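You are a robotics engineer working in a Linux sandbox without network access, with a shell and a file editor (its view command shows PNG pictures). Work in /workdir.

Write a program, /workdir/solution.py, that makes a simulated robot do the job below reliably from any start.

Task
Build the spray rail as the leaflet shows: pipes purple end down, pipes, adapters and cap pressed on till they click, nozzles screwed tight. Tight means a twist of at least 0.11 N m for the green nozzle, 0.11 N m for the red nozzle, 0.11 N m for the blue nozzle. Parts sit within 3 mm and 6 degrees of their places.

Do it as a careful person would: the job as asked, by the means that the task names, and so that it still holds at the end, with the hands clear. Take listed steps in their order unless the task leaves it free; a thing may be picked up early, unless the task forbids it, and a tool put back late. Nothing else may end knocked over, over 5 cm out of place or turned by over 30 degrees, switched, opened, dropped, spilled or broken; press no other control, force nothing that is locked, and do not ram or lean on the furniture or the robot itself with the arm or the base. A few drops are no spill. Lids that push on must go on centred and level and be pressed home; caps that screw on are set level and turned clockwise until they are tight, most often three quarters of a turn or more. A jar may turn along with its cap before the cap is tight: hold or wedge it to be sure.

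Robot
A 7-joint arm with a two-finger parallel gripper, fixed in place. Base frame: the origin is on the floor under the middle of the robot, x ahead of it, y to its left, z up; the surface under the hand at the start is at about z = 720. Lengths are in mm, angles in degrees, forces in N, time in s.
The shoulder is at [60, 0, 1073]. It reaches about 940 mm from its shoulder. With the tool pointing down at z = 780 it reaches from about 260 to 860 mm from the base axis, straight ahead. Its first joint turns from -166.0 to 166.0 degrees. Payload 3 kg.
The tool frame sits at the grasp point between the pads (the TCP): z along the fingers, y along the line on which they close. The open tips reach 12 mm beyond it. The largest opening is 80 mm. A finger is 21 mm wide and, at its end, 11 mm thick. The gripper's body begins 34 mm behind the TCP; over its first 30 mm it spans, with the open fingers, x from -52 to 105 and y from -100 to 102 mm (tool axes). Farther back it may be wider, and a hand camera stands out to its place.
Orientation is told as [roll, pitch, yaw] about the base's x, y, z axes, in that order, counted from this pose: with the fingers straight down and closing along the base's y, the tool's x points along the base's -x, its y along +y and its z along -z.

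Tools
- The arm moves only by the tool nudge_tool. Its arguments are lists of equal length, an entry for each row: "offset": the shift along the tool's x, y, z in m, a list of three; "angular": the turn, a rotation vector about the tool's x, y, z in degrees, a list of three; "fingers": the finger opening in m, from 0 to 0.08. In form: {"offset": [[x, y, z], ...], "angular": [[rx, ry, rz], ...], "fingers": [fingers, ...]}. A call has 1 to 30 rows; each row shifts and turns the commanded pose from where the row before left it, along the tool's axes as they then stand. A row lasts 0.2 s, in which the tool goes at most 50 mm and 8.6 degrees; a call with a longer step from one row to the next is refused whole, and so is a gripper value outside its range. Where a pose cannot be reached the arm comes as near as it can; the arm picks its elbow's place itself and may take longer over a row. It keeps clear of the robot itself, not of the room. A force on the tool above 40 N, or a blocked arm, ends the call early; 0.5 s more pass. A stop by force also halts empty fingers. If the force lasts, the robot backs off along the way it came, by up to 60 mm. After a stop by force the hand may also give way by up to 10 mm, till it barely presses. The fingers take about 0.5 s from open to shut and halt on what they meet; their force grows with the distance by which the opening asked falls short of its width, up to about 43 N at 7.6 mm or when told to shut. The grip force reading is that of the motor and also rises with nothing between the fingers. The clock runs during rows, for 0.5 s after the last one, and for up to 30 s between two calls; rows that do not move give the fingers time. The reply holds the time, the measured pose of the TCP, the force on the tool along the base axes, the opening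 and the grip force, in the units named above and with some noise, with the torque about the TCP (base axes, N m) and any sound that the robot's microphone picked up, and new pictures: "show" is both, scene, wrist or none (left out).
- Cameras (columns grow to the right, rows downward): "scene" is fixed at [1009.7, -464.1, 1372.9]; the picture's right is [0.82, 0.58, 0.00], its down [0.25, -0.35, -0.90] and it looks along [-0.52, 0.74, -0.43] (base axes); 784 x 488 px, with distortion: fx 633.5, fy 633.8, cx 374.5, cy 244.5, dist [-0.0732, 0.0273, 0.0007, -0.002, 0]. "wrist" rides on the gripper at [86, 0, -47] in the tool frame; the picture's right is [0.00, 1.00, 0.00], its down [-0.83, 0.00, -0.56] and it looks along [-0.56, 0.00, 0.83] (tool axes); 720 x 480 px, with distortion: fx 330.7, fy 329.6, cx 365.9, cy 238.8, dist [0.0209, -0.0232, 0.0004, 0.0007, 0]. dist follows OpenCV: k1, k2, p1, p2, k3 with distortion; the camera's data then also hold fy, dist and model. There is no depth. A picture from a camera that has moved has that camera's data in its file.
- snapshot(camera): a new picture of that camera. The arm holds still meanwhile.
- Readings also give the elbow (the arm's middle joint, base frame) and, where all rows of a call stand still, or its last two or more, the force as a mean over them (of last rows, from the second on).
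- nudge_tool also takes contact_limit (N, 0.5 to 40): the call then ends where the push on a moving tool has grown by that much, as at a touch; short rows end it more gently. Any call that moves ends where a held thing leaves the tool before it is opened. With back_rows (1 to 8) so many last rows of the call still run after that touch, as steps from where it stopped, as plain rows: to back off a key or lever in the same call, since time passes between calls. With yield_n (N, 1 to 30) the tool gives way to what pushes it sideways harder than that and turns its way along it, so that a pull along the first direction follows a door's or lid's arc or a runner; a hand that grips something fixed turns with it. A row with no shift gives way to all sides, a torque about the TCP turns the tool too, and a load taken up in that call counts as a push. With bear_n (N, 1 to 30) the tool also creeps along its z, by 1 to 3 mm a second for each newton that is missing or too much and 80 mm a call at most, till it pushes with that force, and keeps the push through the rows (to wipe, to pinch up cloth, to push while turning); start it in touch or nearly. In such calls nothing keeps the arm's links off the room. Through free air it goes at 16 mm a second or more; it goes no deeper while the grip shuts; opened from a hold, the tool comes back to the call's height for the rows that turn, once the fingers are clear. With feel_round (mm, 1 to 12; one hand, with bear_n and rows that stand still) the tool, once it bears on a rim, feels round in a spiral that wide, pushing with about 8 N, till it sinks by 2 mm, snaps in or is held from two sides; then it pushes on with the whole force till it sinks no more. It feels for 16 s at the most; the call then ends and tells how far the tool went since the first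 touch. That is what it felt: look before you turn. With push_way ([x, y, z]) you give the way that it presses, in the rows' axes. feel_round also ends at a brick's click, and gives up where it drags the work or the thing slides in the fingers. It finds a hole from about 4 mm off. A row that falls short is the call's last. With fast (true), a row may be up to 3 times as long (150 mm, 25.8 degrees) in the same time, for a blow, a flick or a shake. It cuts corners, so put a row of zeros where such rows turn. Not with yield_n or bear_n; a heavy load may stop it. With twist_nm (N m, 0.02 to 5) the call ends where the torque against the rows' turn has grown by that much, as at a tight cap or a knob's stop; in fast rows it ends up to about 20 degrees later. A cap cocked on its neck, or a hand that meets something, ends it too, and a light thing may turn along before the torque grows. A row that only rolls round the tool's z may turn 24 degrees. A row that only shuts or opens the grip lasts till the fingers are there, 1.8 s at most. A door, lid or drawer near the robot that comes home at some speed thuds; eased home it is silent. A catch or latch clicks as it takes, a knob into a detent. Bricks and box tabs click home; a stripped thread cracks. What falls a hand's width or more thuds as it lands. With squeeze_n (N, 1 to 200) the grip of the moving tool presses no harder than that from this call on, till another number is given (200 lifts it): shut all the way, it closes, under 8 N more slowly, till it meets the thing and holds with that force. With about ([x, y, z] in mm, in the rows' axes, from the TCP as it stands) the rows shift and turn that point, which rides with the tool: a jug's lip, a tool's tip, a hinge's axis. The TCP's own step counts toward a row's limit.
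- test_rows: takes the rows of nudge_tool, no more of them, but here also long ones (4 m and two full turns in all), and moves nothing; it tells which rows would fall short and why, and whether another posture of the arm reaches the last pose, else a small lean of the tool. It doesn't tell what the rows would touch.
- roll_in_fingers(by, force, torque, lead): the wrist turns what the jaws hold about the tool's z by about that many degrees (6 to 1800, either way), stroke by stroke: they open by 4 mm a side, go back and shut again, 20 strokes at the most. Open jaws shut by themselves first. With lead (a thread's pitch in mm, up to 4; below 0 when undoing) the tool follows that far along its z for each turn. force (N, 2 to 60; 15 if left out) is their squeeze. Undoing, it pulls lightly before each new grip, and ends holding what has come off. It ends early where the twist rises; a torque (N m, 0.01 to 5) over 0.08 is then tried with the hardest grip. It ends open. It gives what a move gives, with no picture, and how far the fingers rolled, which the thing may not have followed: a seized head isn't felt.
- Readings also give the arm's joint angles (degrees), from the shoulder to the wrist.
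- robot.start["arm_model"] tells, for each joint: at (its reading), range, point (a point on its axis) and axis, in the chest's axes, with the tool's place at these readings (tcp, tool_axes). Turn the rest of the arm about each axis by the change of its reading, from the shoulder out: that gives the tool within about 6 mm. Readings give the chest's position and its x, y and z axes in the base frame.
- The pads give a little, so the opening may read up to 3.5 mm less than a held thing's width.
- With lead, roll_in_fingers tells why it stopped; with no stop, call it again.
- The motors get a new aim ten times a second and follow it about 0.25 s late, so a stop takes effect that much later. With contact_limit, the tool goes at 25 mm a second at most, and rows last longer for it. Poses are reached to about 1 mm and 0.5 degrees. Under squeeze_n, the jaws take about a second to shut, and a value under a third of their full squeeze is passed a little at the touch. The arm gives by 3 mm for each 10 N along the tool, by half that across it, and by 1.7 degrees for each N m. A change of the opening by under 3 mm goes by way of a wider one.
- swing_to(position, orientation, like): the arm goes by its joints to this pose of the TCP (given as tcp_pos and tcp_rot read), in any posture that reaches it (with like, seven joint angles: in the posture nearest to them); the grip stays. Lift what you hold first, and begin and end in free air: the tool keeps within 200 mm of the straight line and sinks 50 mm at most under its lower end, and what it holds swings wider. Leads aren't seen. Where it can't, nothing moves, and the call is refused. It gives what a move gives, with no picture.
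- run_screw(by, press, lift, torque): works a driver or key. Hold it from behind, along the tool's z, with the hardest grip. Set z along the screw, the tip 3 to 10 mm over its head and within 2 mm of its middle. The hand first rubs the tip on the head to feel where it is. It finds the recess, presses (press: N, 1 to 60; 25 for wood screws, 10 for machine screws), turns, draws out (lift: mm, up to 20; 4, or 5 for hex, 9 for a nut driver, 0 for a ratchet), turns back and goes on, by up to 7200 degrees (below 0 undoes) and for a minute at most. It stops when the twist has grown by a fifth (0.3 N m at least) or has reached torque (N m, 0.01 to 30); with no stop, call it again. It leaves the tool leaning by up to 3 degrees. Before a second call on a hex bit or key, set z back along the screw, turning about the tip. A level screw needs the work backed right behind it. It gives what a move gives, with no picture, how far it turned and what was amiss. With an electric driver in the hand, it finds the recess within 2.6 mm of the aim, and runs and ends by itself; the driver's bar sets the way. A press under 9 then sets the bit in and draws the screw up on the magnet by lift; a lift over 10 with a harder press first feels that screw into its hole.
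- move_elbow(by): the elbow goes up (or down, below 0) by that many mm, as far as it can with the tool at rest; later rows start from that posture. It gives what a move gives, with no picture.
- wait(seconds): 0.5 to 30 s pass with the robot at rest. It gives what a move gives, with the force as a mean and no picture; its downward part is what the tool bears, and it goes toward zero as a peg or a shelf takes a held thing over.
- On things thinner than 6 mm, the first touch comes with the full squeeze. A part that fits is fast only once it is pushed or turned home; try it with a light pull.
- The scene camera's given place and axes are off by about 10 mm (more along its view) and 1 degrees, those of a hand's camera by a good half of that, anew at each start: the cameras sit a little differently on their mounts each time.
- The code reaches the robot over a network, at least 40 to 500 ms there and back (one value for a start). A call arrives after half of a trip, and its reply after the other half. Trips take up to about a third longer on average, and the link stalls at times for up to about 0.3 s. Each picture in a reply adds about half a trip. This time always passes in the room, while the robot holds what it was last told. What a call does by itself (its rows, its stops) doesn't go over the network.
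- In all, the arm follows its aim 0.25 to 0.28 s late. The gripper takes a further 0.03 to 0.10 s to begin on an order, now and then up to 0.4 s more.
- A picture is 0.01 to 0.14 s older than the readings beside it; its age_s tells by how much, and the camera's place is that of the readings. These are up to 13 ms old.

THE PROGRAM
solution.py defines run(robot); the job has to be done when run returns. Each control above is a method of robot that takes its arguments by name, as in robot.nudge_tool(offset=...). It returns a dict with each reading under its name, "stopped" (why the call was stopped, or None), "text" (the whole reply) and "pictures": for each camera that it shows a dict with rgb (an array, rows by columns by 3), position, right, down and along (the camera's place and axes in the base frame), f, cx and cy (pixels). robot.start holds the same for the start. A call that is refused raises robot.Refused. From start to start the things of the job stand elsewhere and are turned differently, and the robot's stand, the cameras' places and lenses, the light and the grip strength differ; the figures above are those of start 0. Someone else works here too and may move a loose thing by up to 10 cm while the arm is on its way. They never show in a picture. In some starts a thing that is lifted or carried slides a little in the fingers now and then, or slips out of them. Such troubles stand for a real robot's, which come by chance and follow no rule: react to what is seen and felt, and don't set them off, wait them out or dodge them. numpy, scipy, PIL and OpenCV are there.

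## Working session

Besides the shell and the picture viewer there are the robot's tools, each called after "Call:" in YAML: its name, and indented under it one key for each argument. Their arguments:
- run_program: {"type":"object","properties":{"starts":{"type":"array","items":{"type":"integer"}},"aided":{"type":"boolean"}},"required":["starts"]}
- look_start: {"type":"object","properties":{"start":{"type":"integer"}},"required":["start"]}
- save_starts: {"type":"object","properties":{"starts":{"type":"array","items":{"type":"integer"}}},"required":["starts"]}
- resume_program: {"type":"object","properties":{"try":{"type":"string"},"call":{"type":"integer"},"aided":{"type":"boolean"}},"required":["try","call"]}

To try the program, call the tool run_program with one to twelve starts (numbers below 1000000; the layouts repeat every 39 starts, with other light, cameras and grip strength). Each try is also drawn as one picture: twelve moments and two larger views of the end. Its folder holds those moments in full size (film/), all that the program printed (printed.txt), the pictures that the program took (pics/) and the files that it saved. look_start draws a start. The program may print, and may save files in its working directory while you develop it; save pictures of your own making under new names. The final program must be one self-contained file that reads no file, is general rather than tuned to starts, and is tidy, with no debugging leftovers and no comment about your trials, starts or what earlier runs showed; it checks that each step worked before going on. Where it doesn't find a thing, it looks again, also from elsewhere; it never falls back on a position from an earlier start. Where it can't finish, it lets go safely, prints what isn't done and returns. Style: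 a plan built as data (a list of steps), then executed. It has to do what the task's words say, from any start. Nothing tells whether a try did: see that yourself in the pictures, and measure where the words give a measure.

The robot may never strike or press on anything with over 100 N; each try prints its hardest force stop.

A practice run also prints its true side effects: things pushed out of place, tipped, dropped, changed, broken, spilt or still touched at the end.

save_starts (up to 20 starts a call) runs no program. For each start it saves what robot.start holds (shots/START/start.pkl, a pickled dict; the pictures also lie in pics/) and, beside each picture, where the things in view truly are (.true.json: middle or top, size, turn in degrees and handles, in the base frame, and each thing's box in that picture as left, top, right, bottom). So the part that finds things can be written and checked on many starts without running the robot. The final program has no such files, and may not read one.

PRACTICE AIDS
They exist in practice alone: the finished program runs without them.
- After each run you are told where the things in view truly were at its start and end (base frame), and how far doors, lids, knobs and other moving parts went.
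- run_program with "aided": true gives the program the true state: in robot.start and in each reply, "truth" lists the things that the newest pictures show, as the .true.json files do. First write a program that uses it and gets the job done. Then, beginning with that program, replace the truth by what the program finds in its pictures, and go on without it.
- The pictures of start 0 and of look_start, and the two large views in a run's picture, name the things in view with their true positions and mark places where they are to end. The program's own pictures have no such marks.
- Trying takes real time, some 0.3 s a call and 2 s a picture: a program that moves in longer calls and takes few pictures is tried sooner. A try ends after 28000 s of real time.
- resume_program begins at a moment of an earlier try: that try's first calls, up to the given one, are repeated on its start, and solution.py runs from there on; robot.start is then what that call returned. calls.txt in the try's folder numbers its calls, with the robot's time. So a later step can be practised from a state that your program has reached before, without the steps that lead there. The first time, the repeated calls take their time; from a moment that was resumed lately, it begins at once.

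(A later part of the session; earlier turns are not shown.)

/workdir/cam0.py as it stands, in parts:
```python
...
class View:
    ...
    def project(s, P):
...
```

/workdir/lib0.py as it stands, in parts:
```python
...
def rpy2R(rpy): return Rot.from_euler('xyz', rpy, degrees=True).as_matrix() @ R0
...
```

```bash
cd /workdir; grep -a "stopped" runs/005_start0/printed.txt | cut -c1-500 | head -1; cat > calib0.py <<'EOF'
import numpy as np, cv2, pickle, glob
from scipy.optimize import least_squares
from scipy.spatial.transform import Rotation as Rot
from cam0 import View
def features(v):
    g = cv2.cvtColor(v.rgb, cv2.COLOR_RGB2GRAY)
    mask = np.full(g.shape, 255, np.uint8); mask[335:, :300] = 0; mask[335:, 470:] = 0
    k, d = cv2.SIFT_create(contrastThreshold=0.015, enable_precise_upscale=True).detectAndCompute(g, mask)
    n = cv2.undistortPoints(np.array([p.pt for p in k]).reshape(-1,1,2), v.K, v.dist).reshape(-1,2)
    d = np.sqrt(d / d.sum(1, keepdims=True))
    return np.c_[n, np.ones(len(n))], d, np.array([p.size for p in k])
def epi(a, b, Ra, Rb, pa, pb):
    da = np.einsum('nij,nj->ni', Ra, a); db = np.einsum('nij,nj->ni', Rb, b); t = pb - pa
    na, nb = np.cross(t, db), np.cross(t, da)
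    ga = np.einsum('nij,ni->nj', Ra, na)[:, :2]; gb = np.einsum('nij,ni->nj', Rb, nb)[:, :2]
    return 330 * (da * na).sum(1) / np.sqrt((ga**2).sum(1) + (gb**2).sum(1))
def calibrate(views, verbose=True):
    F = [features(v) for v in views]; I=[];J=[];A=[];B=[];S=[]
    for i in range(len(views)):
        for j in range(i):
            s = F[i][1] @ F[j][1].T
            b = s.argmax(1); top = np.sort(s, 1)[:, -2:]
            ok = (s.argmax(0)[b] == np.arange(len(b))) & (1 - top[:,1] < 0.7 * (1 - top[:,0]))
            A.append(F[i][0][ok]); B.append(F[j][0][b[ok]]); I += [i]*ok.sum(); J += [j]*ok.sum(); S.append(np.maximum(F[i][2][ok],F[j][2][b[ok]]))
    A=np.vstack(A);B=np.vstack(B);I=np.array(I);J=np.array(J);S=np.concatenate(S)
    Rs=np.array([v.R for v in views]); ps=np.array([v.pos for v in views])
    def res(x):
        R = Rs @ Rot.from_rotvec(x[3:6], degrees=True).as_matrix(); p = ps + Rs @ x[:3]
        k = np.array([1+x[6]/100,1+x[6]/100,1]) if len(x)>6 else 1
        return epi(A*k, B*k, R[I], R[J], p[I], p[J]) / np.sqrt(1+(S/6)**2)
    x = np.zeros(6)
    for sc in (4, 1.5, .5, .3):
        r = least_squares(res, x, loss='cauchy', f_scale=sc); x = r.x
    e = res(x); inl = np.abs(e) < 1
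    sd = np.sqrt(np.diag(np.linalg.inv(r.jac.T @ r.jac))) * e[inl].std()
    if verbose:
        print('x', x.round(2), 'sd', sd.round(2), 'n', inl.sum(), len(e), 'rms', e[inl].std().round(2))
        print('   with f', least_squares(res, np.r_[x,0], loss='cauchy', f_scale=.3).x.round(2))
    return x
def apply(v, x):
    v.pos = v.pos + v.R @ x[:3]; v.R = v.R @ Rot.from_rotvec(x[3:], degrees=True).as_matrix(); return v
def load(d): return [pickle.load(open(f,'rb')) for f in sorted(glob.glob(d+'/snap*.pkl'))]
EOF
python3 -c "
from calib0 import *; from lib0 import *
S=load('runs/005_start0'); V=[View(s['pictures']['wrist']) for s in S]
for s,v in zip(S[:4],V):
    R=rpy2R(s['tcp_rot']); print((R.T@(v.pos-s['tcp_pos'])).round(2),(R.T@v.R[:,2]).round(4))
x=calibrate(V); calibrate(V[:6]); calibrate(V[6:])
for v in V: apply(v,x)
pickle.dump(V,open('V0.pkl','wb'))
S=load('runs/005_start17'); ims=[]
for s,ax in zip(S[:2],(0,1)):
    v=View(s['pictures']['scene']); R=rpy2R(s['tcp_rot'])
    a,z=np.meshgrid(np.arange(-130,130,.4),np.arange(-200,30,.4))
    P=np.array(s['tcp_pos'])+a[...,None]*R[:,ax]+z[...,None]*R[:,2]
    m=v.project(P).astype('f4'); im=cv2.remap(v.rgb,m[...,0],m[...,1],1)[...,::-1].copy()
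    for k in range(-120,130,20): cv2.line(im,(int((k+130)/.4),0),(int((k+130)/.4),600),(0,200,0),1); cv2.putText(im,str(k),(int((k+130)/.4),570),0,.35,(0,0,255))
    for k in range(-200,30,20): cv2.line(im,(0,int((k+200)/.4)),(700,int((k+200)/.4)),(0,200,0),1); cv2.putText(im,str(k),(0,int((k+200)/.4)),0,.35,(0,0,255))
    ims.append(im)
cv2.imwrite('v/m.png',np.hstack(ims))
"
```

```text
{'stopped': None, 'text': 'every row is in reach', 'every row is in reach': '', 'truth': [{'name': 'yellow screen', 'centre': [656.0, 458.0, 733.0], 'size': [16.0, 16.0, 26.0], 'yaw': -30.0, 'tilt': 0, 'foot_top_z': [720.0, 746.0]}, {'name': 'yellow screen', 'centre': [364.0, 451.0, 733.0], 'size': [16.0, 16.0, 26.0], 'yaw': 51.0, 'tilt': 0, 'foot_top_z': [720.0, 746.0]}, {'name': 'yellow screen', 'centre': [741.0, 476.0, 733.0], 'size': [16.0, 16.0, 26.0], 'yaw': -130.0, 'tilt': 0, 'foot_top_z'
[ 85.71   0.15 -47.76] [-0.5606 -0.0011  0.8281]
[ 85.64   0.49 -47.79] [-0.5603 -0.0011  0.8283]
[ 85.57   0.12 -47.1 ] [-0.5609 -0.0015  0.8279]
[ 86.05   0.31 -47.28] [-0.5623 -0.0023  0.8269]/workdir/calib0.py:16: RuntimeWarning: invalid value encountered in divide
  return 330 * (da * na).sum(1) / np.sqrt((ga**2).sum(1) + (gb**2).sum(1))
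Traceback (most recent call last):
  File "<string>", line 6, in <module>
    x=calibrate(V); calibrate(V[:6]); calibrate(V[6:])
  File "/workdir/calib0.py", line 33, in calibrate
    r = least_squares(res, x, loss='cauchy', f_scale=sc); x = r.x
ValueError: Residuals are not finite in the initial point.
```

View /workdir/v/m.png

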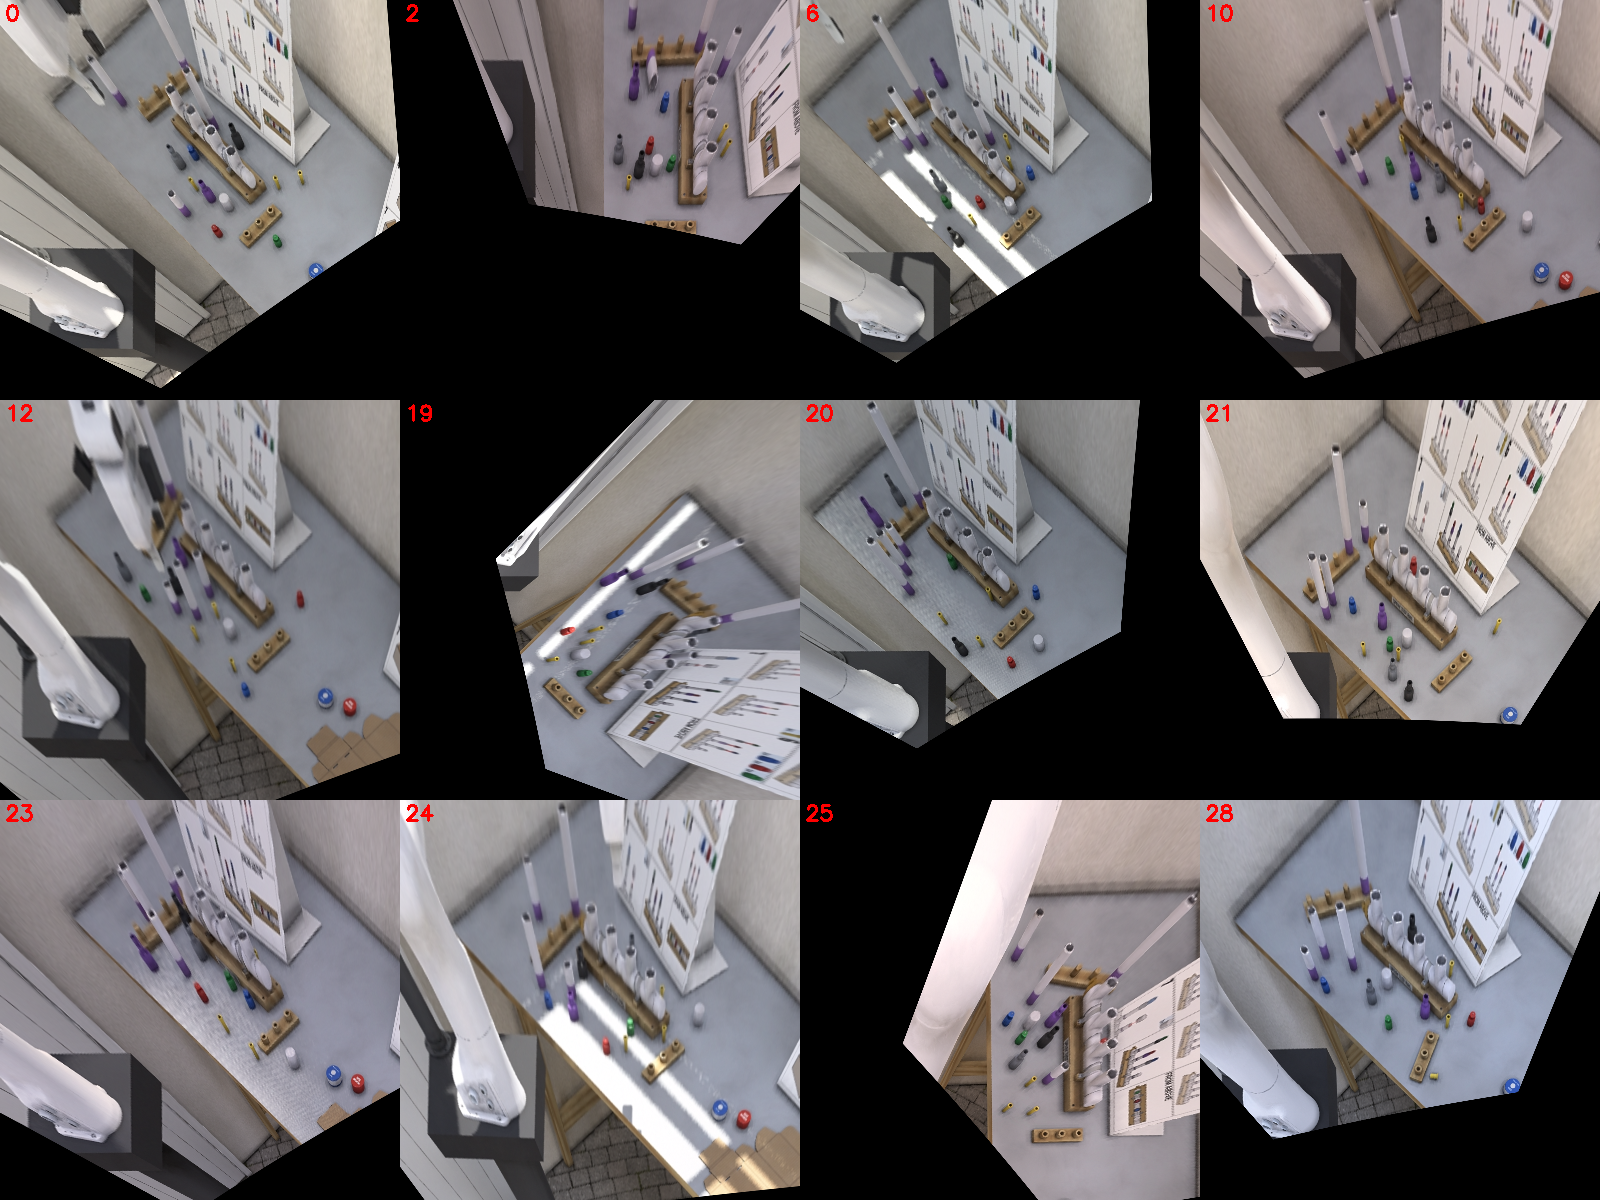

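```bash
cd /workdir; grep -a "^t" runs/005_start0/printed.txt | cut -c1-330
```

```text
t1.9 aim [451.2 308.4 982.9] {} at [451.3, 309.5, 984.4] [0.1, 14.1, 45.0] F [0.2, 0.3, 0.1] M [0.0, 0.0, 0.01] gap 80.1 0.0 []
t5.6 aim [313.7 453.7 989.4] {} at [314.1, 453.2, 989.8] [-0.3, 9.3, 44.8] F [0.5, 0.2, 0.3] M [0.03, 0.01, 0.01] gap 80.1 0.0 []
t9.2 aim [168.4 591.2 982.9] {} at [169.2, 591.6, 983.7] [-0.1, 14.0, 45.1] F [-0.1, -0.3, -0.9] M [-0.06, -0.01, -0.02] gap 80.1 0.0 []
t13.5 aim [ 307.9  698.8 1019.4] {} at [308.7, 698.3, 1020.8] [0.0, 9.5, -25.1] F [0.6, 0.5, 0.1] M [0.02, 0.01, 0.01] gap 80.1 0.1 []
t17.1 aim [ 399.   598.3 1001.4] {} at [400.0, 599.9, 1001.0] [0.0, 24.2, -54.9] F [0.1, 0.3, 0.2] M [0.0, 0.0, 0.0] gap 80.1 0.1 []
t21.4 aim [ 472.7  553.5 1001.4] {} at [419.5, 586.0, 1001.7] [-0.1, 24.3, -105.0] F [0.3, 0.0, -0.3] M [0.0, 0.04, 0.01] gap 80.1 0.0 ['out of reach, approached as far as the arm can: row 7 (row 7: joint 7 at its end (1 is at the shoulder); short by 2.0 mm and 5.0 degrees)']
t24.0 aim [ 558.8  447.9 1019.4] {} at [420.0, 587.2, 1001.6] [-0.1, 24.2, -104.9] F [-0.5, 0.1, 0.7] M [0.01, -0.03, -0.01] gap 80.1 0.0 ['out of reach, approached as far as the arm can: row 1 (row 1: joint 7 at its end (1 is at the shoulder); short by 33.0 mm and 4.0 degrees)']
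t29.1 aim [ 509.4  524.1 1026.9] {} at [408.9, 499.0, 984.2] [15.5, 16.1, -0.4] F [-0.5, -0.1, 0.1] M [-0.01, -0.04, -0.04] gap 80.1 0.1 []
t34.8 aim [383.4 523.4 902.2] {} at [482.5, 465.3, 890.2] [-12.7, 18.2, -126.8] F [0.3, 0.2, 1.0] M [0.04, -0.01, 0.01] gap 80.1 0.1 ['out of reach, approached as far as the arm can: row 16 (row 16: joint 7 at its end (1 is at the shoulder); short by 4.0 mm and 4.0 degrees)']
t37.4 aim [334.9 474.9 906.1] {} at [482.4, 465.4, 890.3] [-12.7, 18.2, -126.7] F [-0.1, 0.0, 0.8] M [0.0, 0.03, 0.06] gap 80.1 0.1 ['out of reach, approached as far as the arm can: row 1 (row 1: joint 7 at its end (1 is at the shoulder); short by 24.0 mm and 7.0 degrees)']
t40.1 aim [390.4 360.7 847.7] {} at [481.7, 466.0, 890.3] [-12.7, 18.2, -126.7] F [0.6, 0.2, 0.2] M [0.0, 0.01, -0.03] gap 80.1 0.0 ['out of reach, approached as far as the arm can: row 1 (row 1: joint 7 at its end (1 is at the shoulder); short by 34.0 mm and 1.0 degrees)']
t43.5 aim [289.8 514.6 859.5] {} at [609.1, 339.7, 841.3] [-13.1, 22.9, -127.6] F [-1.0, 0.1, -0.3] M [-0.06, 0.02, -0.05] gap 80.1 0.1 []
```

```bash
cd /workdir; sed -i "s/            s = F\[i\]\[1\] @ F\[j\]\[1\].T/            if np.linalg.norm(views[i].pos-views[j].pos)<30: continue\n            s = F[i][1] @ F[j][1].T/" calib0.py; rm v/m.png
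python3 -c "
from calib0 import *; from lib0 import *
S=load('runs/005_start0'); V=[View(s['pictures']['wrist']) for s in S]
x=calibrate(V); calibrate(V[:6]); calibrate(V[0::2]); calibrate(V[1::2])
for v in V: apply(v,x)
pickle.dump(V,open('V0.pkl','wb'))
S=load('runs/005_start17'); ims=[]
for s,ax in zip(S[:2],(0,1)):
    v=View(s['pictures']['scene']); R=rpy2R(s['tcp_rot'])
    ax=int(abs(R[:,1]@v.R[:,0])>.7)
    a,z=np.meshgrid(np.arange(-130,130,.4),np.arange(-200,30,.4))
    P=np.array(s['tcp_pos'])+a[...,None]*R[:,ax]+z[...,None]*R[:,2]
    m=v.project(P).astype('f4'); im=cv2.remap(v.rgb,m[...,0],m[...,1],1)[...,::-1].copy()
    for k in range(-120,130,20): cv2.line(im,(int((k+130)/.4),0),(int((k+130)/.4),600),(0,200,0),1); cv2.putText(im,str(k),(int((k+130)/.4),570),0,.35,(0,0,255))
    for k in range(-200,30,20): cv2.line(im,(0,int((k+200)/.4)),(700,int((k+200)/.4)),(0,200,0),1); cv2.putText(im,str(k),(0,int((k+200)/.4)),0,.35,(0,0,255))
    ims.append(im)
cv2.imwrite('v/m.png',np.hstack(ims))
"
```

```text
x [-4.18 -0.87 -3.1   0.19 -0.16  0.46] sd [0.1  0.14 0.31 0.02 0.02 0.01] n 2641 6001 rms 0.3
   with f [-4.22 -1.3  -4.5   0.12 -0.15  0.46 -0.44]
x [-4.05 -0.45 -3.84  0.2  -0.2   0.44] sd [0.15 0.21 0.48 0.02 0.02 0.02] n 1424 2421 rms 0.28
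   with f [-4.01 -0.5  -4.59  0.18 -0.2   0.44 -0.17]
x [-4.43  1.57 -9.37  0.32 -0.13  0.48] sd [0.19 0.64 1.46 0.05 0.03 0.02] n 645 1390 rms 0.26
   with f [-6.5152158e+05  2.9177580e+04 -9.2304242e+05 -1.9690000e+01
  3.1770000e+01 -6.6430000e+01 -1.0000000e+02]
x [-4.33 -1.13 -1.04  0.2  -0.14  0.43] sd [0.31 0.36 1.09 0.03 0.05 0.04] n 588 1403 rms 0.32
   with f [-4.26 -1.33 -0.91  0.18 -0.15  0.43 -0.12]
```

View /workdir/v/m.png

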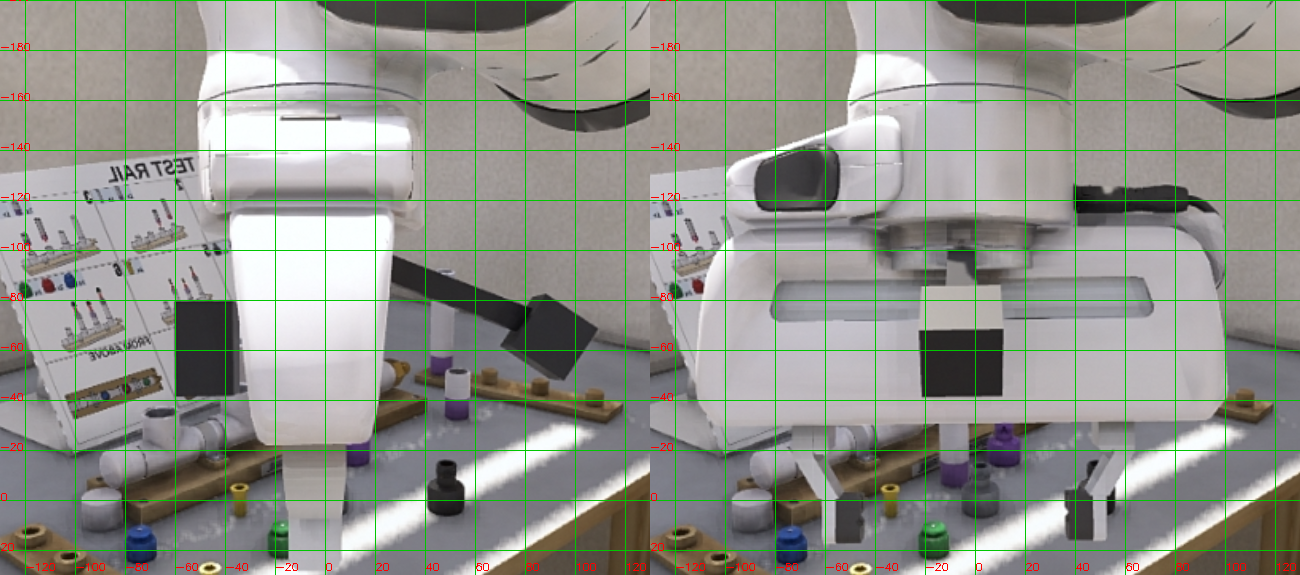

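```bash
cd /workdir; cat > meas.py <<'EOF'
from calib0 import *
from scipy.optimize import minimize
from scipy.ndimage import map_coordinates
V=pickle.load(open('V0.pkl','rb'))
V=[V[i] for i in (0,1,2,3,4,5,7,8,11)]
G=[cv2.GaussianBlur(cv2.cvtColor(v.rgb,cv2.COLOR_RGB2GRAY).astype('f4'),(0,0),.7) for v in V]
t=np.linspace(0,2*np.pi,48,endpoint=False); E=np.c_[np.cos(t),np.sin(t),0*t]
def ring(c,r,d=.8):
    s=0
    for v,g in zip(V,G):
        a=v.project(c+(r+d)*E); b=v.project(c+(r-d)*E)
        s+=np.clip(map_coordinates(g,a.T[::-1],order=1)-map_coordinates(g,b.T[::-1],order=1),-40,40).mean()
    return s
u=np.array([1,-1,0])/2**.5; w=np.array([1,1,0])/2**.5
import itertools
out=[]
X,Y=np.meshgrid(np.arange(300,620,3.),np.arange(420,740,3.))
for k in range(4):
    g=np.array([451,592,785.])+(k-1.5)*80*u
    best=max(((ring(g+a*u+b*w+[0,0,z],13.5,1.5),a,b,z) for a in range(-30,31,4) for b in range(-30,31,4) for z in (-12,-6,0,6)))
    c=g+best[1]*u+best[2]*w+[0,0,best[3]]
    r=minimize(lambda x:-ring(x[:3],x[3]),np.r_[c,13.5],method='Nelder-Mead',options=dict(initial_simplex=np.r_[c,13.5]+np.vstack([np.zeros(4),np.eye(4)])))
    print(r.x.round(2),-r.fun); out.append(r.x[:3])
out=np.array(out); print(np.linalg.norm(np.diff(out,axis=0),axis=1), out.mean(0), np.degrees(np.arctan2(*(out[3]-out[0])[1::-1])))
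for c,r in [((328,366,772),10.5),((426,673,820),10.5),((97,757,795),10.5),((339,847,855),10.5),((415,420,762),6),((364,451,746),4.5)]:
    x0=np.r_[c,r]; q=minimize(lambda x:-ring(x[:3],x[3]),x0,method='Nelder-Mead',options=dict(initial_simplex=x0+np.vstack([np.zeros(4),np.eye(4)])));print(c,(q.x-np.r_[c,0]).round(2))
C=out.mean(0); u=(out[3]-out[0]); u[2]=0; u/=np.linalg.norm(u); w=np.array([-u[1],u[0],0]); C[2]=0
def sl(v,o,a,b,ar,br,res,st=20):
    A,B=np.meshgrid(np.arange(*ar,res),np.arange(*br,res)[::-1]); m=v.project(o+A[...,None]*a+B[...,None]*b).astype('f4')
    im=cv2.remap(v.rgb,m[...,0],m[...,1],2)[...,::-1].copy()
    for k in range(int(np.ceil(ar[0]/st))*st,ar[1],st): x=int((k-ar[0])/res); cv2.line(im,(x,0),(x,9999),(0,200,0),1); cv2.putText(im,str(k),(x,10),0,.35,(0,0,255))
    for k in range(int(np.ceil(br[0]/st))*st,br[1],st): y=int((br[1]-k)/res); cv2.line(im,(0,y),(9999,y),(0,200,0),1); cv2.putText(im,str(k),(0,y),0,.35,(0,0,255))
    return im
Z=np.array([0,0,1.])
cv2.imwrite('v/m.png',np.vstack([sl(V[1],C,u,Z,(-220,220),(700,810),.33),sl(V[5],C+[0,0,738],u,w,(-220,220),(-70,70),.33)]))
EOF
rm v/m.png; python3 meas.py
```

```text
[353.78 657.11 797.27  13.25] 318.1490478515625
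[416.58 593.72 797.6   13.2 ] 262.6921691894531
[481.12 530.02 796.67  13.35] 300.78369140625
[532.7  474.55 776.09   7.96] 75.72541809082031
[89.23150509 90.68876597 78.49622505] [446.04513306 563.85176142 791.9073855 ] -45.576702137277046
(328, 366, 772) [-0.27 -0.24  0.38 10.34]
(426, 673, 820) [ 0.66 -0.3  -0.87 10.25]
(97, 757, 795) [ 0.06 -0.85  0.72 10.07]
(339, 847, 855) [ 0.   0.   0.  10.5]
(415, 420, 762) [-0.41 -0.82  0.65  6.23]
(364, 451, 746) [ 0.04 -1.02  0.64  4.01]
```

View /workdir/v/m.png

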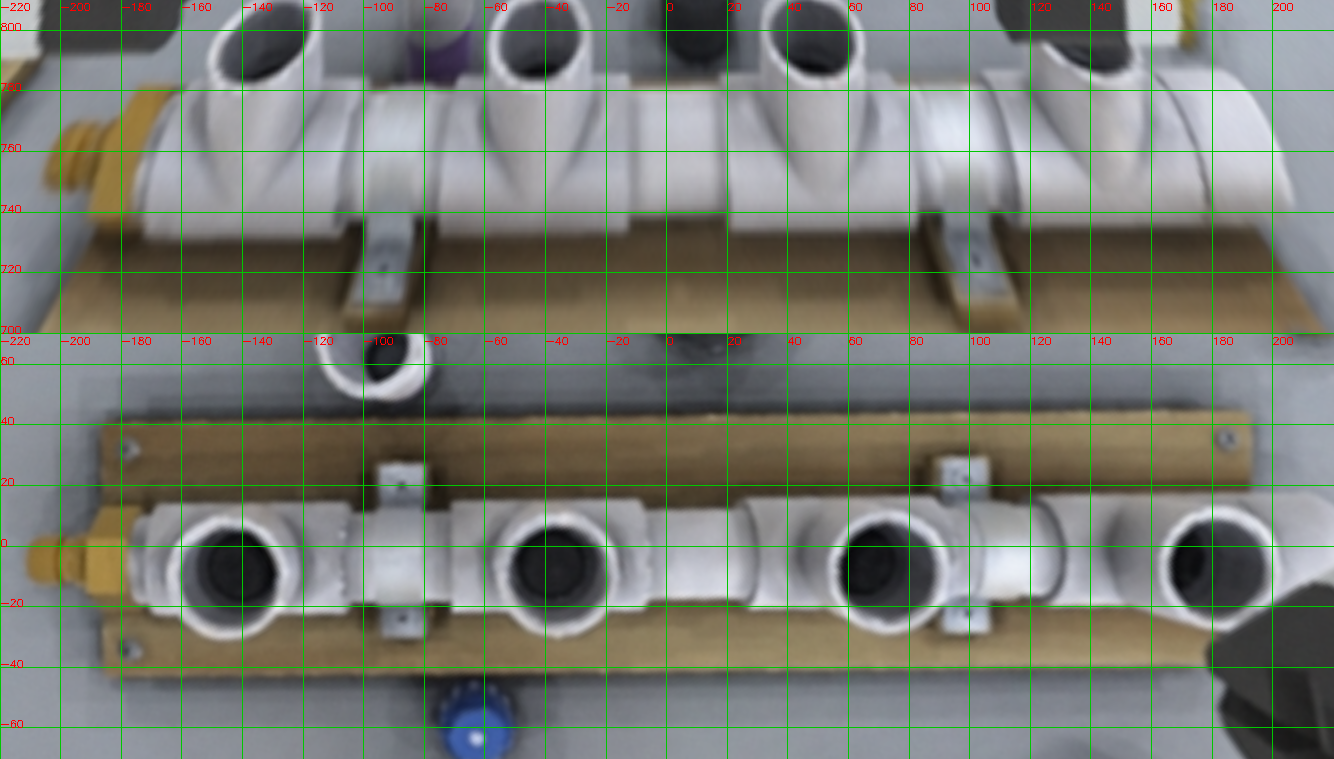

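```bash
cd /workdir; cat > lib1.py <<'EOF'
import numpy as np, cv2, pickle, time
from scipy.spatial.transform import Rotation as Rot
DOWN = np.diag([-1.0, 1.0, -1.0]); UP=np.array([0,0,1.]); SHOULDER=np.array([60,0,1073.])
def turn(v): return Rot.from_rotvec(v, degrees=True).as_matrix()
def rotvec(R): return Rot.from_matrix(R).as_rotvec(degrees=True)
def attitude(h, pitch=0.0): return turn(h*UP) @ turn([0,pitch,0]) @ DOWN
def azimuth(p): return np.degrees(np.arctan2(p[1], p[0]-60))
def split(p, R):
    ax = np.cross(-UP, R[:,2]); s=np.linalg.norm(ax)
    lean = ax/max(s,1e-9)*np.degrees(np.arctan2(s, -R[2,2]))
    h = rotvec(turn(-lean) @ R @ DOWN)[2]; a=azimuth(p)
    return a + (h - a + 135) % 360 - 135, lean
MOUNT = np.array([86, 0, -47.5])
def campose(cam, heading, tilt):
    R = attitude(heading, 34.2 - tilt)
    return np.array(cam, float) - R @ MOUNT, R
class Arm:
    def __init__(s, robot):
        s.r = robot; s.take(robot.start, 'start'); s.g = 80.0 if s.last['finger_gap']>78 else (0 if s.last['finger_force']>3 else s.last['finger_gap']); s.n = 0
    def take(s, r, note=''):
        s.last = r; s.p = np.array(r['tcp_pos'], float); s.R = Rot.from_euler('xyz', r['tcp_rot'], degrees=True).as_matrix() @ DOWN
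        extra = [l for l in r['text'].split('\n') if not l.startswith(('t:','tcp_','wrist_f','moment','finger_','joint','elbow','chest'))]
        print('t%.1f' % r['t'], note, r['tcp_pos'], r['tcp_rot'], 'F', r['wrist_force'], 'M', r['moment'], 'gap', r['finger_gap'], r['finger_force'], extra if extra else '')
        return r
    def rows(s, off, ang, note='', **kw):
        for k in range(0, len(off), 30):
            r = s.take(s.r.nudge_tool(offset=(np.array(off[k:k+30])/1000).tolist(), angular=np.array(ang[k:k+30],float).tolist(), fingers=[s.g/1000]*len(off[k:k+30]), **kw), f'{note} {kw if kw else ""}')
            if r['stopped']: break
        return r
    def go(s, p=None, R=None, g=None, step=40, tail=0, **kw):
        p = s.p if p is None else np.array(p, float); R = s.R if R is None else R
        if g is not None: s.g = g
        h0,l0=split(s.p,s.R); h1,l1=split(p,R)
        n = int(max(1, np.ceil(np.linalg.norm(p - s.p) / step), np.ceil((abs(h1-h0)+np.linalg.norm(l1-l0)) / 8)))
        off=[];ang=[];Rc=s.R
        for f in np.arange(1,n+1)/n:
            Rn=turn(l0+f*(l1-l0))@attitude(h0+f*(h1-h0))
            off.append(Rc.T@(p-s.p)/n); ang.append(rotvec(Rc.T@Rn)); Rc=Rn
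        return s.rows(off+[[0,0,0]]*tail, ang+[[0,0,0]]*tail, note=f'go {p.round(1)}', **kw)
    def fine(s,p,R,**kw):
        s.go(p,R,tail=2,**kw)
        for i in range(3):
            if np.linalg.norm(s.p-p)<.4 and np.linalg.norm(rotvec(s.R.T@R))<.25: break
            s.go(p,R,tail=2)
    def grip(s,g,n=1,**kw):
        s.g=g; return s.rows([[0,0,0]]*n,[[0,0,0]]*n,'grip',**kw)
    def still(s,n,**kw): return s.rows([[0,0,0]]*n,[[0,0,0]]*n,'still',**kw)
    def wait(s,t=.5): return s.take(s.r.wait(seconds=t),'wait')
    def snap(s, cam='wrist', name=None):
        r = {**s.last, **s.r.snapshot(camera=cam)}; s.n += 1
        pickle.dump(r, open(name or f'snap{s.n:02d}.pkl', 'wb')); print('snap',s.n)
        return r
EOF
cat lib1.py > solution.py; cat >> solution.py <<'EOF'
S=np.array([[353.6,657.1],[417.2,593.5],[480.9,529.9],[544.5,466.2]])
def P(xy,z): return np.array([xy[0],xy[1],z],float)
def run(robot):
    a = Arm(robot)
    R=attitude(45)
    a.go(P((328,366),860),R)
    for i in range(4): a.wait()
    a.snap(); a.snap(); a.snap()
    a.go(P((328,366),810),R,g=50); a.wait(); a.wait()
    a.fine(P((328,366),762),R,step=15); a.snap()
    a.grip(0); a.wait(); a.snap()
    a.go(P((328,366),880),R,step=25); a.wait(); a.snap()
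    a.go(P(S[3],880),R); a.fine(P(S[3],797+42+8),R); a.snap()
    a.go(a.p-[0,0,35],step=2,contact_limit=4); a.wait(); a.snap()
    a.still(10,bear_n=8); a.still(10,bear_n=15); a.still(10,bear_n=22); a.still(10,bear_n=30); a.wait(); a.snap()
    a.go(a.p+[0,0,12],step=1,contact_limit=30)
    a.grip(50); a.go(a.p+[0,0,60]); a.wait(); a.snap()
EOF
```

```text
(no output)
```

Call:
run_program:
  starts: [0]

```text
start 0: the program ran to its end; ended at 59 s after 42 calls; force stops 0; side effects: none; picture: runs/006_start0/film.png
truly, at the start (base frame, mm): yellow screen middle [656.0, 458.0, 733.0], turned -30.0 degrees; yellow screen middle [364.0, 451.0, 733.0], turned 51.0 degrees; yellow screen middle [741.0, 476.0, 733.0], turned -130.0 degrees; long riser middle [339.0, 847.0, 792.0], turned -50.0 degrees; short riser middle [97.0, 757.0, 757.0], turned 99.0 degrees; medium riser middle [426.0, 673.0, 770.0], turned -76.0 degrees; stub pipe middle [328.0, 366.0, 746.0], turned -171.0 degrees; black adapter middle [515.0, 609.0, 741.0], turned -25.0 degrees; purple adapter middle [415.0, 420.0, 741.0], turned 105.0 degrees; grey adapter middle [307.0, 537.0, 741.0], turned 112.0 degrees; green nozzle middle [656.0, 259.0, 731.0], turned 88.0 degrees; red nozzle middle [444.0, 292.0, 731.0], turned 46.0 degrees; blue nozzle middle [358.0, 566.0, 731.0], turned 107.0 degrees; flush cap middle [479.0, 389.0, 733.0], turned -48.0 degrees; screen board middle [594.0, 318.0, 729.0], turned -45.0 degrees
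truly, at the end (base frame, mm): yellow screen middle [656.0, 458.0, 733.0], turned -30.0 degrees; yellow screen middle [364.0, 451.0, 733.0], turned 51.0 degrees; yellow screen middle [741.0, 476.0, 733.0], turned -130.0 degrees; short riser middle [97.0, 757.0, 757.0], turned 99.0 degrees; medium riser middle [426.0, 673.0, 770.0], turned -76.0 degrees; stub pipe middle [544.0, 467.0, 804.0], turned -171.0 degrees; black adapter middle [515.0, 609.0, 741.0], turned -25.0 degrees; purple adapter middle [415.0, 420.0, 741.0], turned 105.0 degrees; grey adapter middle [307.0, 537.0, 741.0], turned 112.0 degrees; green nozzle middle [656.0, 259.0, 731.0], turned 88.0 degrees; red nozzle middle [444.0, 292.0, 731.0], turned 46.0 degrees; blue nozzle middle [358.0, 566.0, 731.0], turned 107.0 degrees; flush cap middle [479.0, 389.0, 733.0], turned -48.0 degrees; screen board middle [594.0, 318.0, 729.0], turned -45.0 degrees; spray rail leaflet middle [615.0, 742.0, 853.0], turned -40.0 degrees; blue tape spool middle [795.0, 152.0, 728.0], turned -45.0 degrees
 [-0.02, -0.02, 0.01] gap 25.7 43.0 
t28.8 go [544.5 466.2 847. ]  [546.6, 466.9, 845.7] [-0.4, -0.1, 44.6] F [0.2, -0.3, -0.8] M [-0.01, 0.02, 0.01] gap 25.7 43.1 ['mean force: [0.01, 0.5, -0.62]']
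t30.1 go [544.5 466.2 847. ]  [543.8, 466.2, 847.4] [0.1, -0.1, 45.1] F [-0.6, -0.2, -0.3] M [0.02, -0.03, 0.02] gap 25.7 43.4 ['mean force: [0.06, 0.46, -0.23]']
t31.5 go [544.5 466.2 847. ]  [543.8, 466.2, 847.4] [0.1, -0.1, 45.1] F [0.0, 0.2, 0.1] M [0.0, -0.02, 0.02] gap 25.7 42.6 ['mean force: [0.33, 0.28, -0.29]']
t32.9 go [544.5 466.2 847. ]  [545.2, 465.7, 846.5] [0.1, -0.1, 45.1] F [-0.3, 0.4, 0.4] M [-0.01, -0.01, 0.02] gap 25.7 43.5 ['mean force: [-0.15, -0.21, -0.3]']
snap 7
t37.1 go [545.2 465.7 811.5] {'contact_limit': 4} [545.2, 467.2, 820.1] [0.0, 0.2, 45.1] F [-0.2, 3.3, -1.7] M [0.15, 0.07, 0.01] gap 25.7 43.4 ['heard: snap', "stopped in row 15: the force on the tool changed by as much as was asked; the commanded pose now lies on the row's line, as far along as the tool got"]
t38.4 wait [545.2, 467.2, 820.1] [0.1, 0.2, 45.2] F [1.5, 5.8, -2.2] M [0.19, 0.07, 0.03] gap 25.7 43.4 ['mean force: [0.52, 5.79, -2.19]']
snap 8
t41.6 still {'bear_n': 8} [545.2, 467.2, 820.1] [0.1, 0.1, 45.2] F [-2.3, 2.8, 8.8] M [0.09, 0.14, 0.03] gap 25.7 42.7 ['mean force: [-2.47, 2.57, 7.79]']
t44.4 still {'bear_n': 15} [545.2, 467.2, 820.1] [0.0, 0.1, 45.2] F [-5.3, -0.3, 16.9] M [0.0, 0.17, -0.02] gap 25.7 43.4 ['mean force: [-4.48, 0.81, 14.32]']
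t47.2 still {'bear_n': 22} [545.3, 467.3, 820.1] [-0.1, 0.0, 45.3] F [-6.7, -0.8, 21.4] M [0.0, 0.08, 0.08] gap 25.7 43.1 ['mean force: [-7.19, -1.53, 21.24]']
t50.0 still {'bear_n': 30} [545.2, 467.6, 818.7] [0.0, -0.5, 45.2] F [-7.6, -3.9, 28.5] M [-0.01, 0.09, 0.11] gap 25.7 43.1 ['mean force: [-9.04, -3.9, 28.55]']
t51.2 wait [545.2, 467.6, 818.6] [0.0, -0.5, 45.2] F [-7.6, -2.6, 27.5] M [-0.04, 0.11, 0.06] gap 25.7 42.7 ['mean force: [-8.41, -3.71, 28.79]']
snap 9
t54.9 go [545.2 467.6 830.6] {'contact_limit': 30} [545.2, 467.6, 818.6] [0.0, -0.5, 45.2] F [-0.6, 4.1, 6.4] M [0.22, -0.01, 0.3] gap 25.7 43.0 
t56.5 grip  [545.2, 467.6, 818.5] [0.0, -0.5, 45.3] F [0.4, 0.0, -0.3] M [-0.01, -0.01, 0.0] gap 49.7 0.0 ['mean force: [0.03, 0.32, 0.19]']
t57.7 go [545.2 467.6 878.5]  [546.5, 466.2, 873.3] [0.1, 0.0, 44.8] F [-0.5, 0.3, -1.3] M [0.0, -0.01, 0.02] gap 49.7 0.0 
t58.9 wait [546.7, 466.4, 873.2] [0.1, 0.0, 44.8] F [-0.4, -0.2, -0.5] M [0.02, 0.04, -0.03] gap 49.7 0.2 ['mean force: [0.13, 0.16, -0.43]']
snap 10
```

```bash
cd /workdir; head -26 runs/006_start0/printed.txt | cut -c1-190; python3 -c "
from calib0 import *
S=load('runs/006_start0')
for s in S[:3]: p=s['pictures']['wrist']; print(p['position'],p['along'],p['right'],p['age_s'])
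ims=[S[i]['pictures']['wrist']['rgb'][::-1,::-1,::-1][0:330,130:600] for i in (3,5,6,7,8,9)]
cv2.imwrite('v/m.png',np.vstack([np.hstack(ims[:3]),np.hstack(ims[3:])]))
"
```

```text
t0.0 start [475.1, 246.7, 1034.6] [0.0, 0.0, 0.0] F [0.1, -0.7, 0.3] M [0.01, 0.0, -0.02] gap 80.1 0.0 
t2.3 go [328. 366. 860.]  [327.3, 366.1, 862.4] [0.1, -0.1, 45.0] F [0.3, 0.2, 0.2] M [0.01, 0.0, 0.01] gap 80.1 0.0 
t3.6 wait [327.6, 366.1, 862.7] [0.1, -0.2, 45.0] F [0.6, 0.0, -0.6] M [-0.01, -0.01, -0.01] gap 80.1 0.1 ['mean force: [-0.32, -0.2, 0.08]']
t4.9 wait [327.6, 366.1, 862.7] [0.1, -0.1, 45.0] F [0.0, 0.2, 0.5] M [0.02, -0.04, 0.0] gap 80.1 0.1 ['mean force: [-0.1, 0.1, 0.09]']
t6.1 wait [327.6, 366.1, 862.7] [0.1, -0.2, 45.0] F [0.3, 0.8, 0.3] M [0.0, 0.01, 0.01] gap 80.1 0.0 ['mean force: [0.06, 0.03, 0.25]']
t7.4 wait [327.6, 366.1, 862.7] [0.1, -0.2, 45.0] F [1.1, -0.3, -0.5] M [0.01, -0.01, -0.01] gap 80.1 0.0 ['mean force: [0.15, -0.02, -0.08]']
snap 1
snap 2
snap 3
t9.8 go [328. 366. 810.]  [327.9, 366.5, 808.3] [0.0, 0.3, 45.0] F [0.5, -0.7, -0.9] M [-0.02, 0.04, -0.03] gap 49.7 0.0 
t11.1 wait [328.0, 366.3, 808.7] [0.0, 0.2, 45.0] F [-1.0, -0.7, -0.6] M [-0.04, -0.03, 0.03] gap 49.7 0.0 ['mean force: [-0.03, 0.16, 0.0]']
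t12.3 wait [328.0, 366.3, 808.6] [0.0, 0.2, 45.0] F [-0.4, -0.3, -0.3] M [0.02, -0.02, -0.01] gap 49.7 0.2 ['mean force: [0.07, 0.03, 0.16]']
t14.3 go [328. 366. 762.]  [329.8, 365.2, 760.8] [-0.1, 0.0, 45.0] F [0.2, -0.2, 0.5] M [0.04, 0.01, 0.0] gap 49.7 0.1 ['mean force: [0.32, 0.16, -0.19]']
t15.7 go [328. 366. 762.]  [328.1, 366.5, 762.2] [-0.1, -0.1, 45.0] F [-0.9, 0.9, -0.1] M [0.0, -0.02, -0.02] gap 49.7 0.0 ['mean force: [0.07, 0.03, -0.05]']
t17.0 go [328. 366. 762.]  [327.3, 365.8, 762.0] [-0.1, -0.1, 45.0] F [0.6, 0.8, 0.1] M [0.04, 0.01, 0.01] gap 49.7 0.1 ['mean force: [-0.15, -0.15, 0.28]']
t18.4 go [328. 366. 762.]  [327.9, 366.8, 762.0] [0.2, 0.2, 45.1] F [-0.6, 0.4, 0.0] M [-0.01, -0.02, 0.02] gap 49.7 0.0 ['mean force: [-0.01, 0.05, -0.06]']
snap 4
t20.0 grip  [328.0, 366.8, 761.9] [0.2, 0.2, 45.1] F [-0.5, 0.6, -0.5] M [-0.01, 0.01, -0.04] gap 25.7 43.0 ['mean force: [-0.06, 0.05, 0.0]']
t21.3 wait [328.0, 366.8, 761.9] [0.2, 0.2, 45.1] F [-0.3, 0.1, 0.9] M [0.01, 0.01, -0.02] gap 25.7 43.4 ['mean force: [0.07, 0.04, -0.15]']
snap 5
t23.5 go [328. 366. 880.]  [326.2, 362.8, 880.4] [0.2, 0.3, 45.0] F [-0.8, 0.3, 0.5] M [0.03, -0.02, 0.01] gap 25.7 42.6 
t24.8 wait [326.4, 363.0, 880.2] [0.2, 0.2, 45.1] F [-0.3, -0.4, -0.2] M [-0.01, 0.01, 0.02] gap 25.7 42.9 ['mean force: [0.24, 0.11, -0.34]']
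snap 6
t27.4 go [544.5 466.2 880. ]  [544.6, 466.6, 882.9] [0.1, -0.1, 45.1] F [0.8, 0.1, 0.0] M [-0.02, -0.02, 0.01] gap 25.7 43.0 
t28.8 go [544.5 466.2 847. ]  [546.6, 466.9, 845.7] [-0.4, -0.1, 44.6] F [0.2, -0.3, -0.8] M [-0.01, 0.02, 0.01] gap 25.7 43.1 ['mean force: [0.01, 0.5, -0.62]']
t30.1 go [544.5 466.2 847. ]  [543.8, 466.2, 847.4] [0.1, -0.1, 45.1] F [-0.6, -0.2, -0.3] M [0.02, -0.03, 0.02] gap 25.7 43.4 ['mean force: [0.06, 0.46, -0.23]']
[266.9 305.6 910. ] [ 0.3984  0.398  -0.8263] [-0.7056  0.7087  0.001 ] 0.023
[266.9 305.6 909.9] [ 0.3984  0.398  -0.8264] [-0.7056  0.7087  0.001 ] 0.047
[266.9 305.7 910. ] [ 0.3984  0.398  -0.8263] [-0.7056  0.7087  0.001 ] 0.026
```

View /workdir/v/m.png

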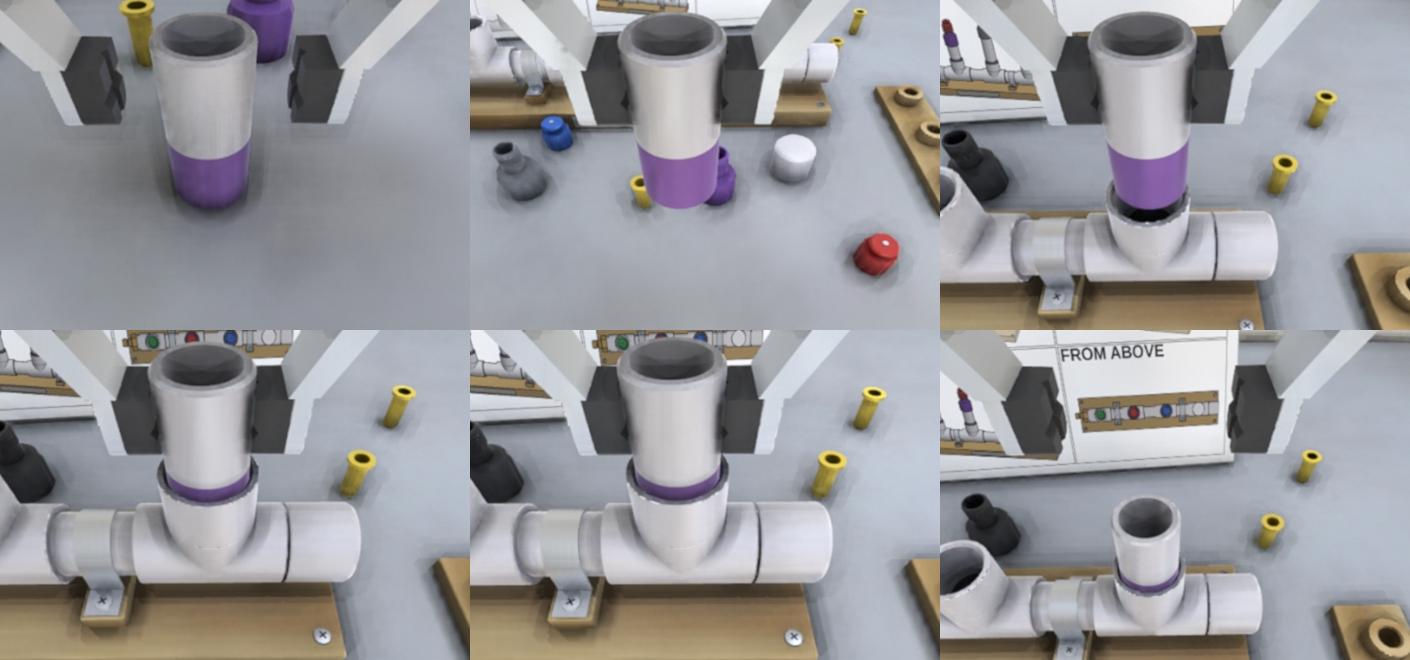

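```bash
cd /workdir; cat lib1.py > solution.py; cat >> solution.py <<'EOF'
S=np.array([[353.6,657.1],[417.2,593.5],[480.9,529.9],[544.5,466.2]])
def P(xy,z): return np.array([xy[0],xy[1],z],float)
def pick(a,xy,z,h,g,**kw):
    R=attitude(h)
    a.go(P(a.p,960)); a.go(P(xy,960),R,g=g); a.go(P(xy,z+25),R); a.fine(P(xy,z),R,step=10); a.wait(); a.snap(name=f'pre_{a.n}.pkl')
    a.grip(0,2,**kw); a.go(P(xy,960),R); a.wait(); a.snap(name=f'hand_{a.n}.pkl')
def over(a,k,z,h=135):
    R=attitude(h); a.go(P(S[k],960),R); a.go(P(S[k],z+15),R); a.fine(P(S[k],z),R,step=8)
def run(robot):
    a = Arm(robot)
    print('== short'); pick(a,(97,757),785,90,50); over(a,1,797+65+5)
    a.go(a.p-[0,0,30],step=2,contact_limit=6); a.still(6,bear_n=15); a.grip(50)
    print('== adapter'); pick(a,(415,420),737,135,55); over(a,1,853+17+5)
    a.go(a.p-[0,0,30],step=2,contact_limit=6); a.still(6,bear_n=15); a.wait(); a.snap(); a.grip(55)
    print('== screen'); pick(a,(364,451),749,135,36,squeeze_n=15); over(a,1,876+29+4); a.snap()
    a.go(a.p-[0,0,26],step=2,contact_limit=2); a.wait(); a.snap(); a.grip(36); a.go(a.p+[0,0,20]); a.wait(); a.snap()
    print('== nozzle'); pick(a,(444,292),734.5,45,46,squeeze_n=200); over(a,1,878+14.5+4); a.snap()
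    a.go(a.p-[0,0,25],step=2,contact_limit=3); a.wait(); a.snap()
EOF
```

```text
(no output)
```

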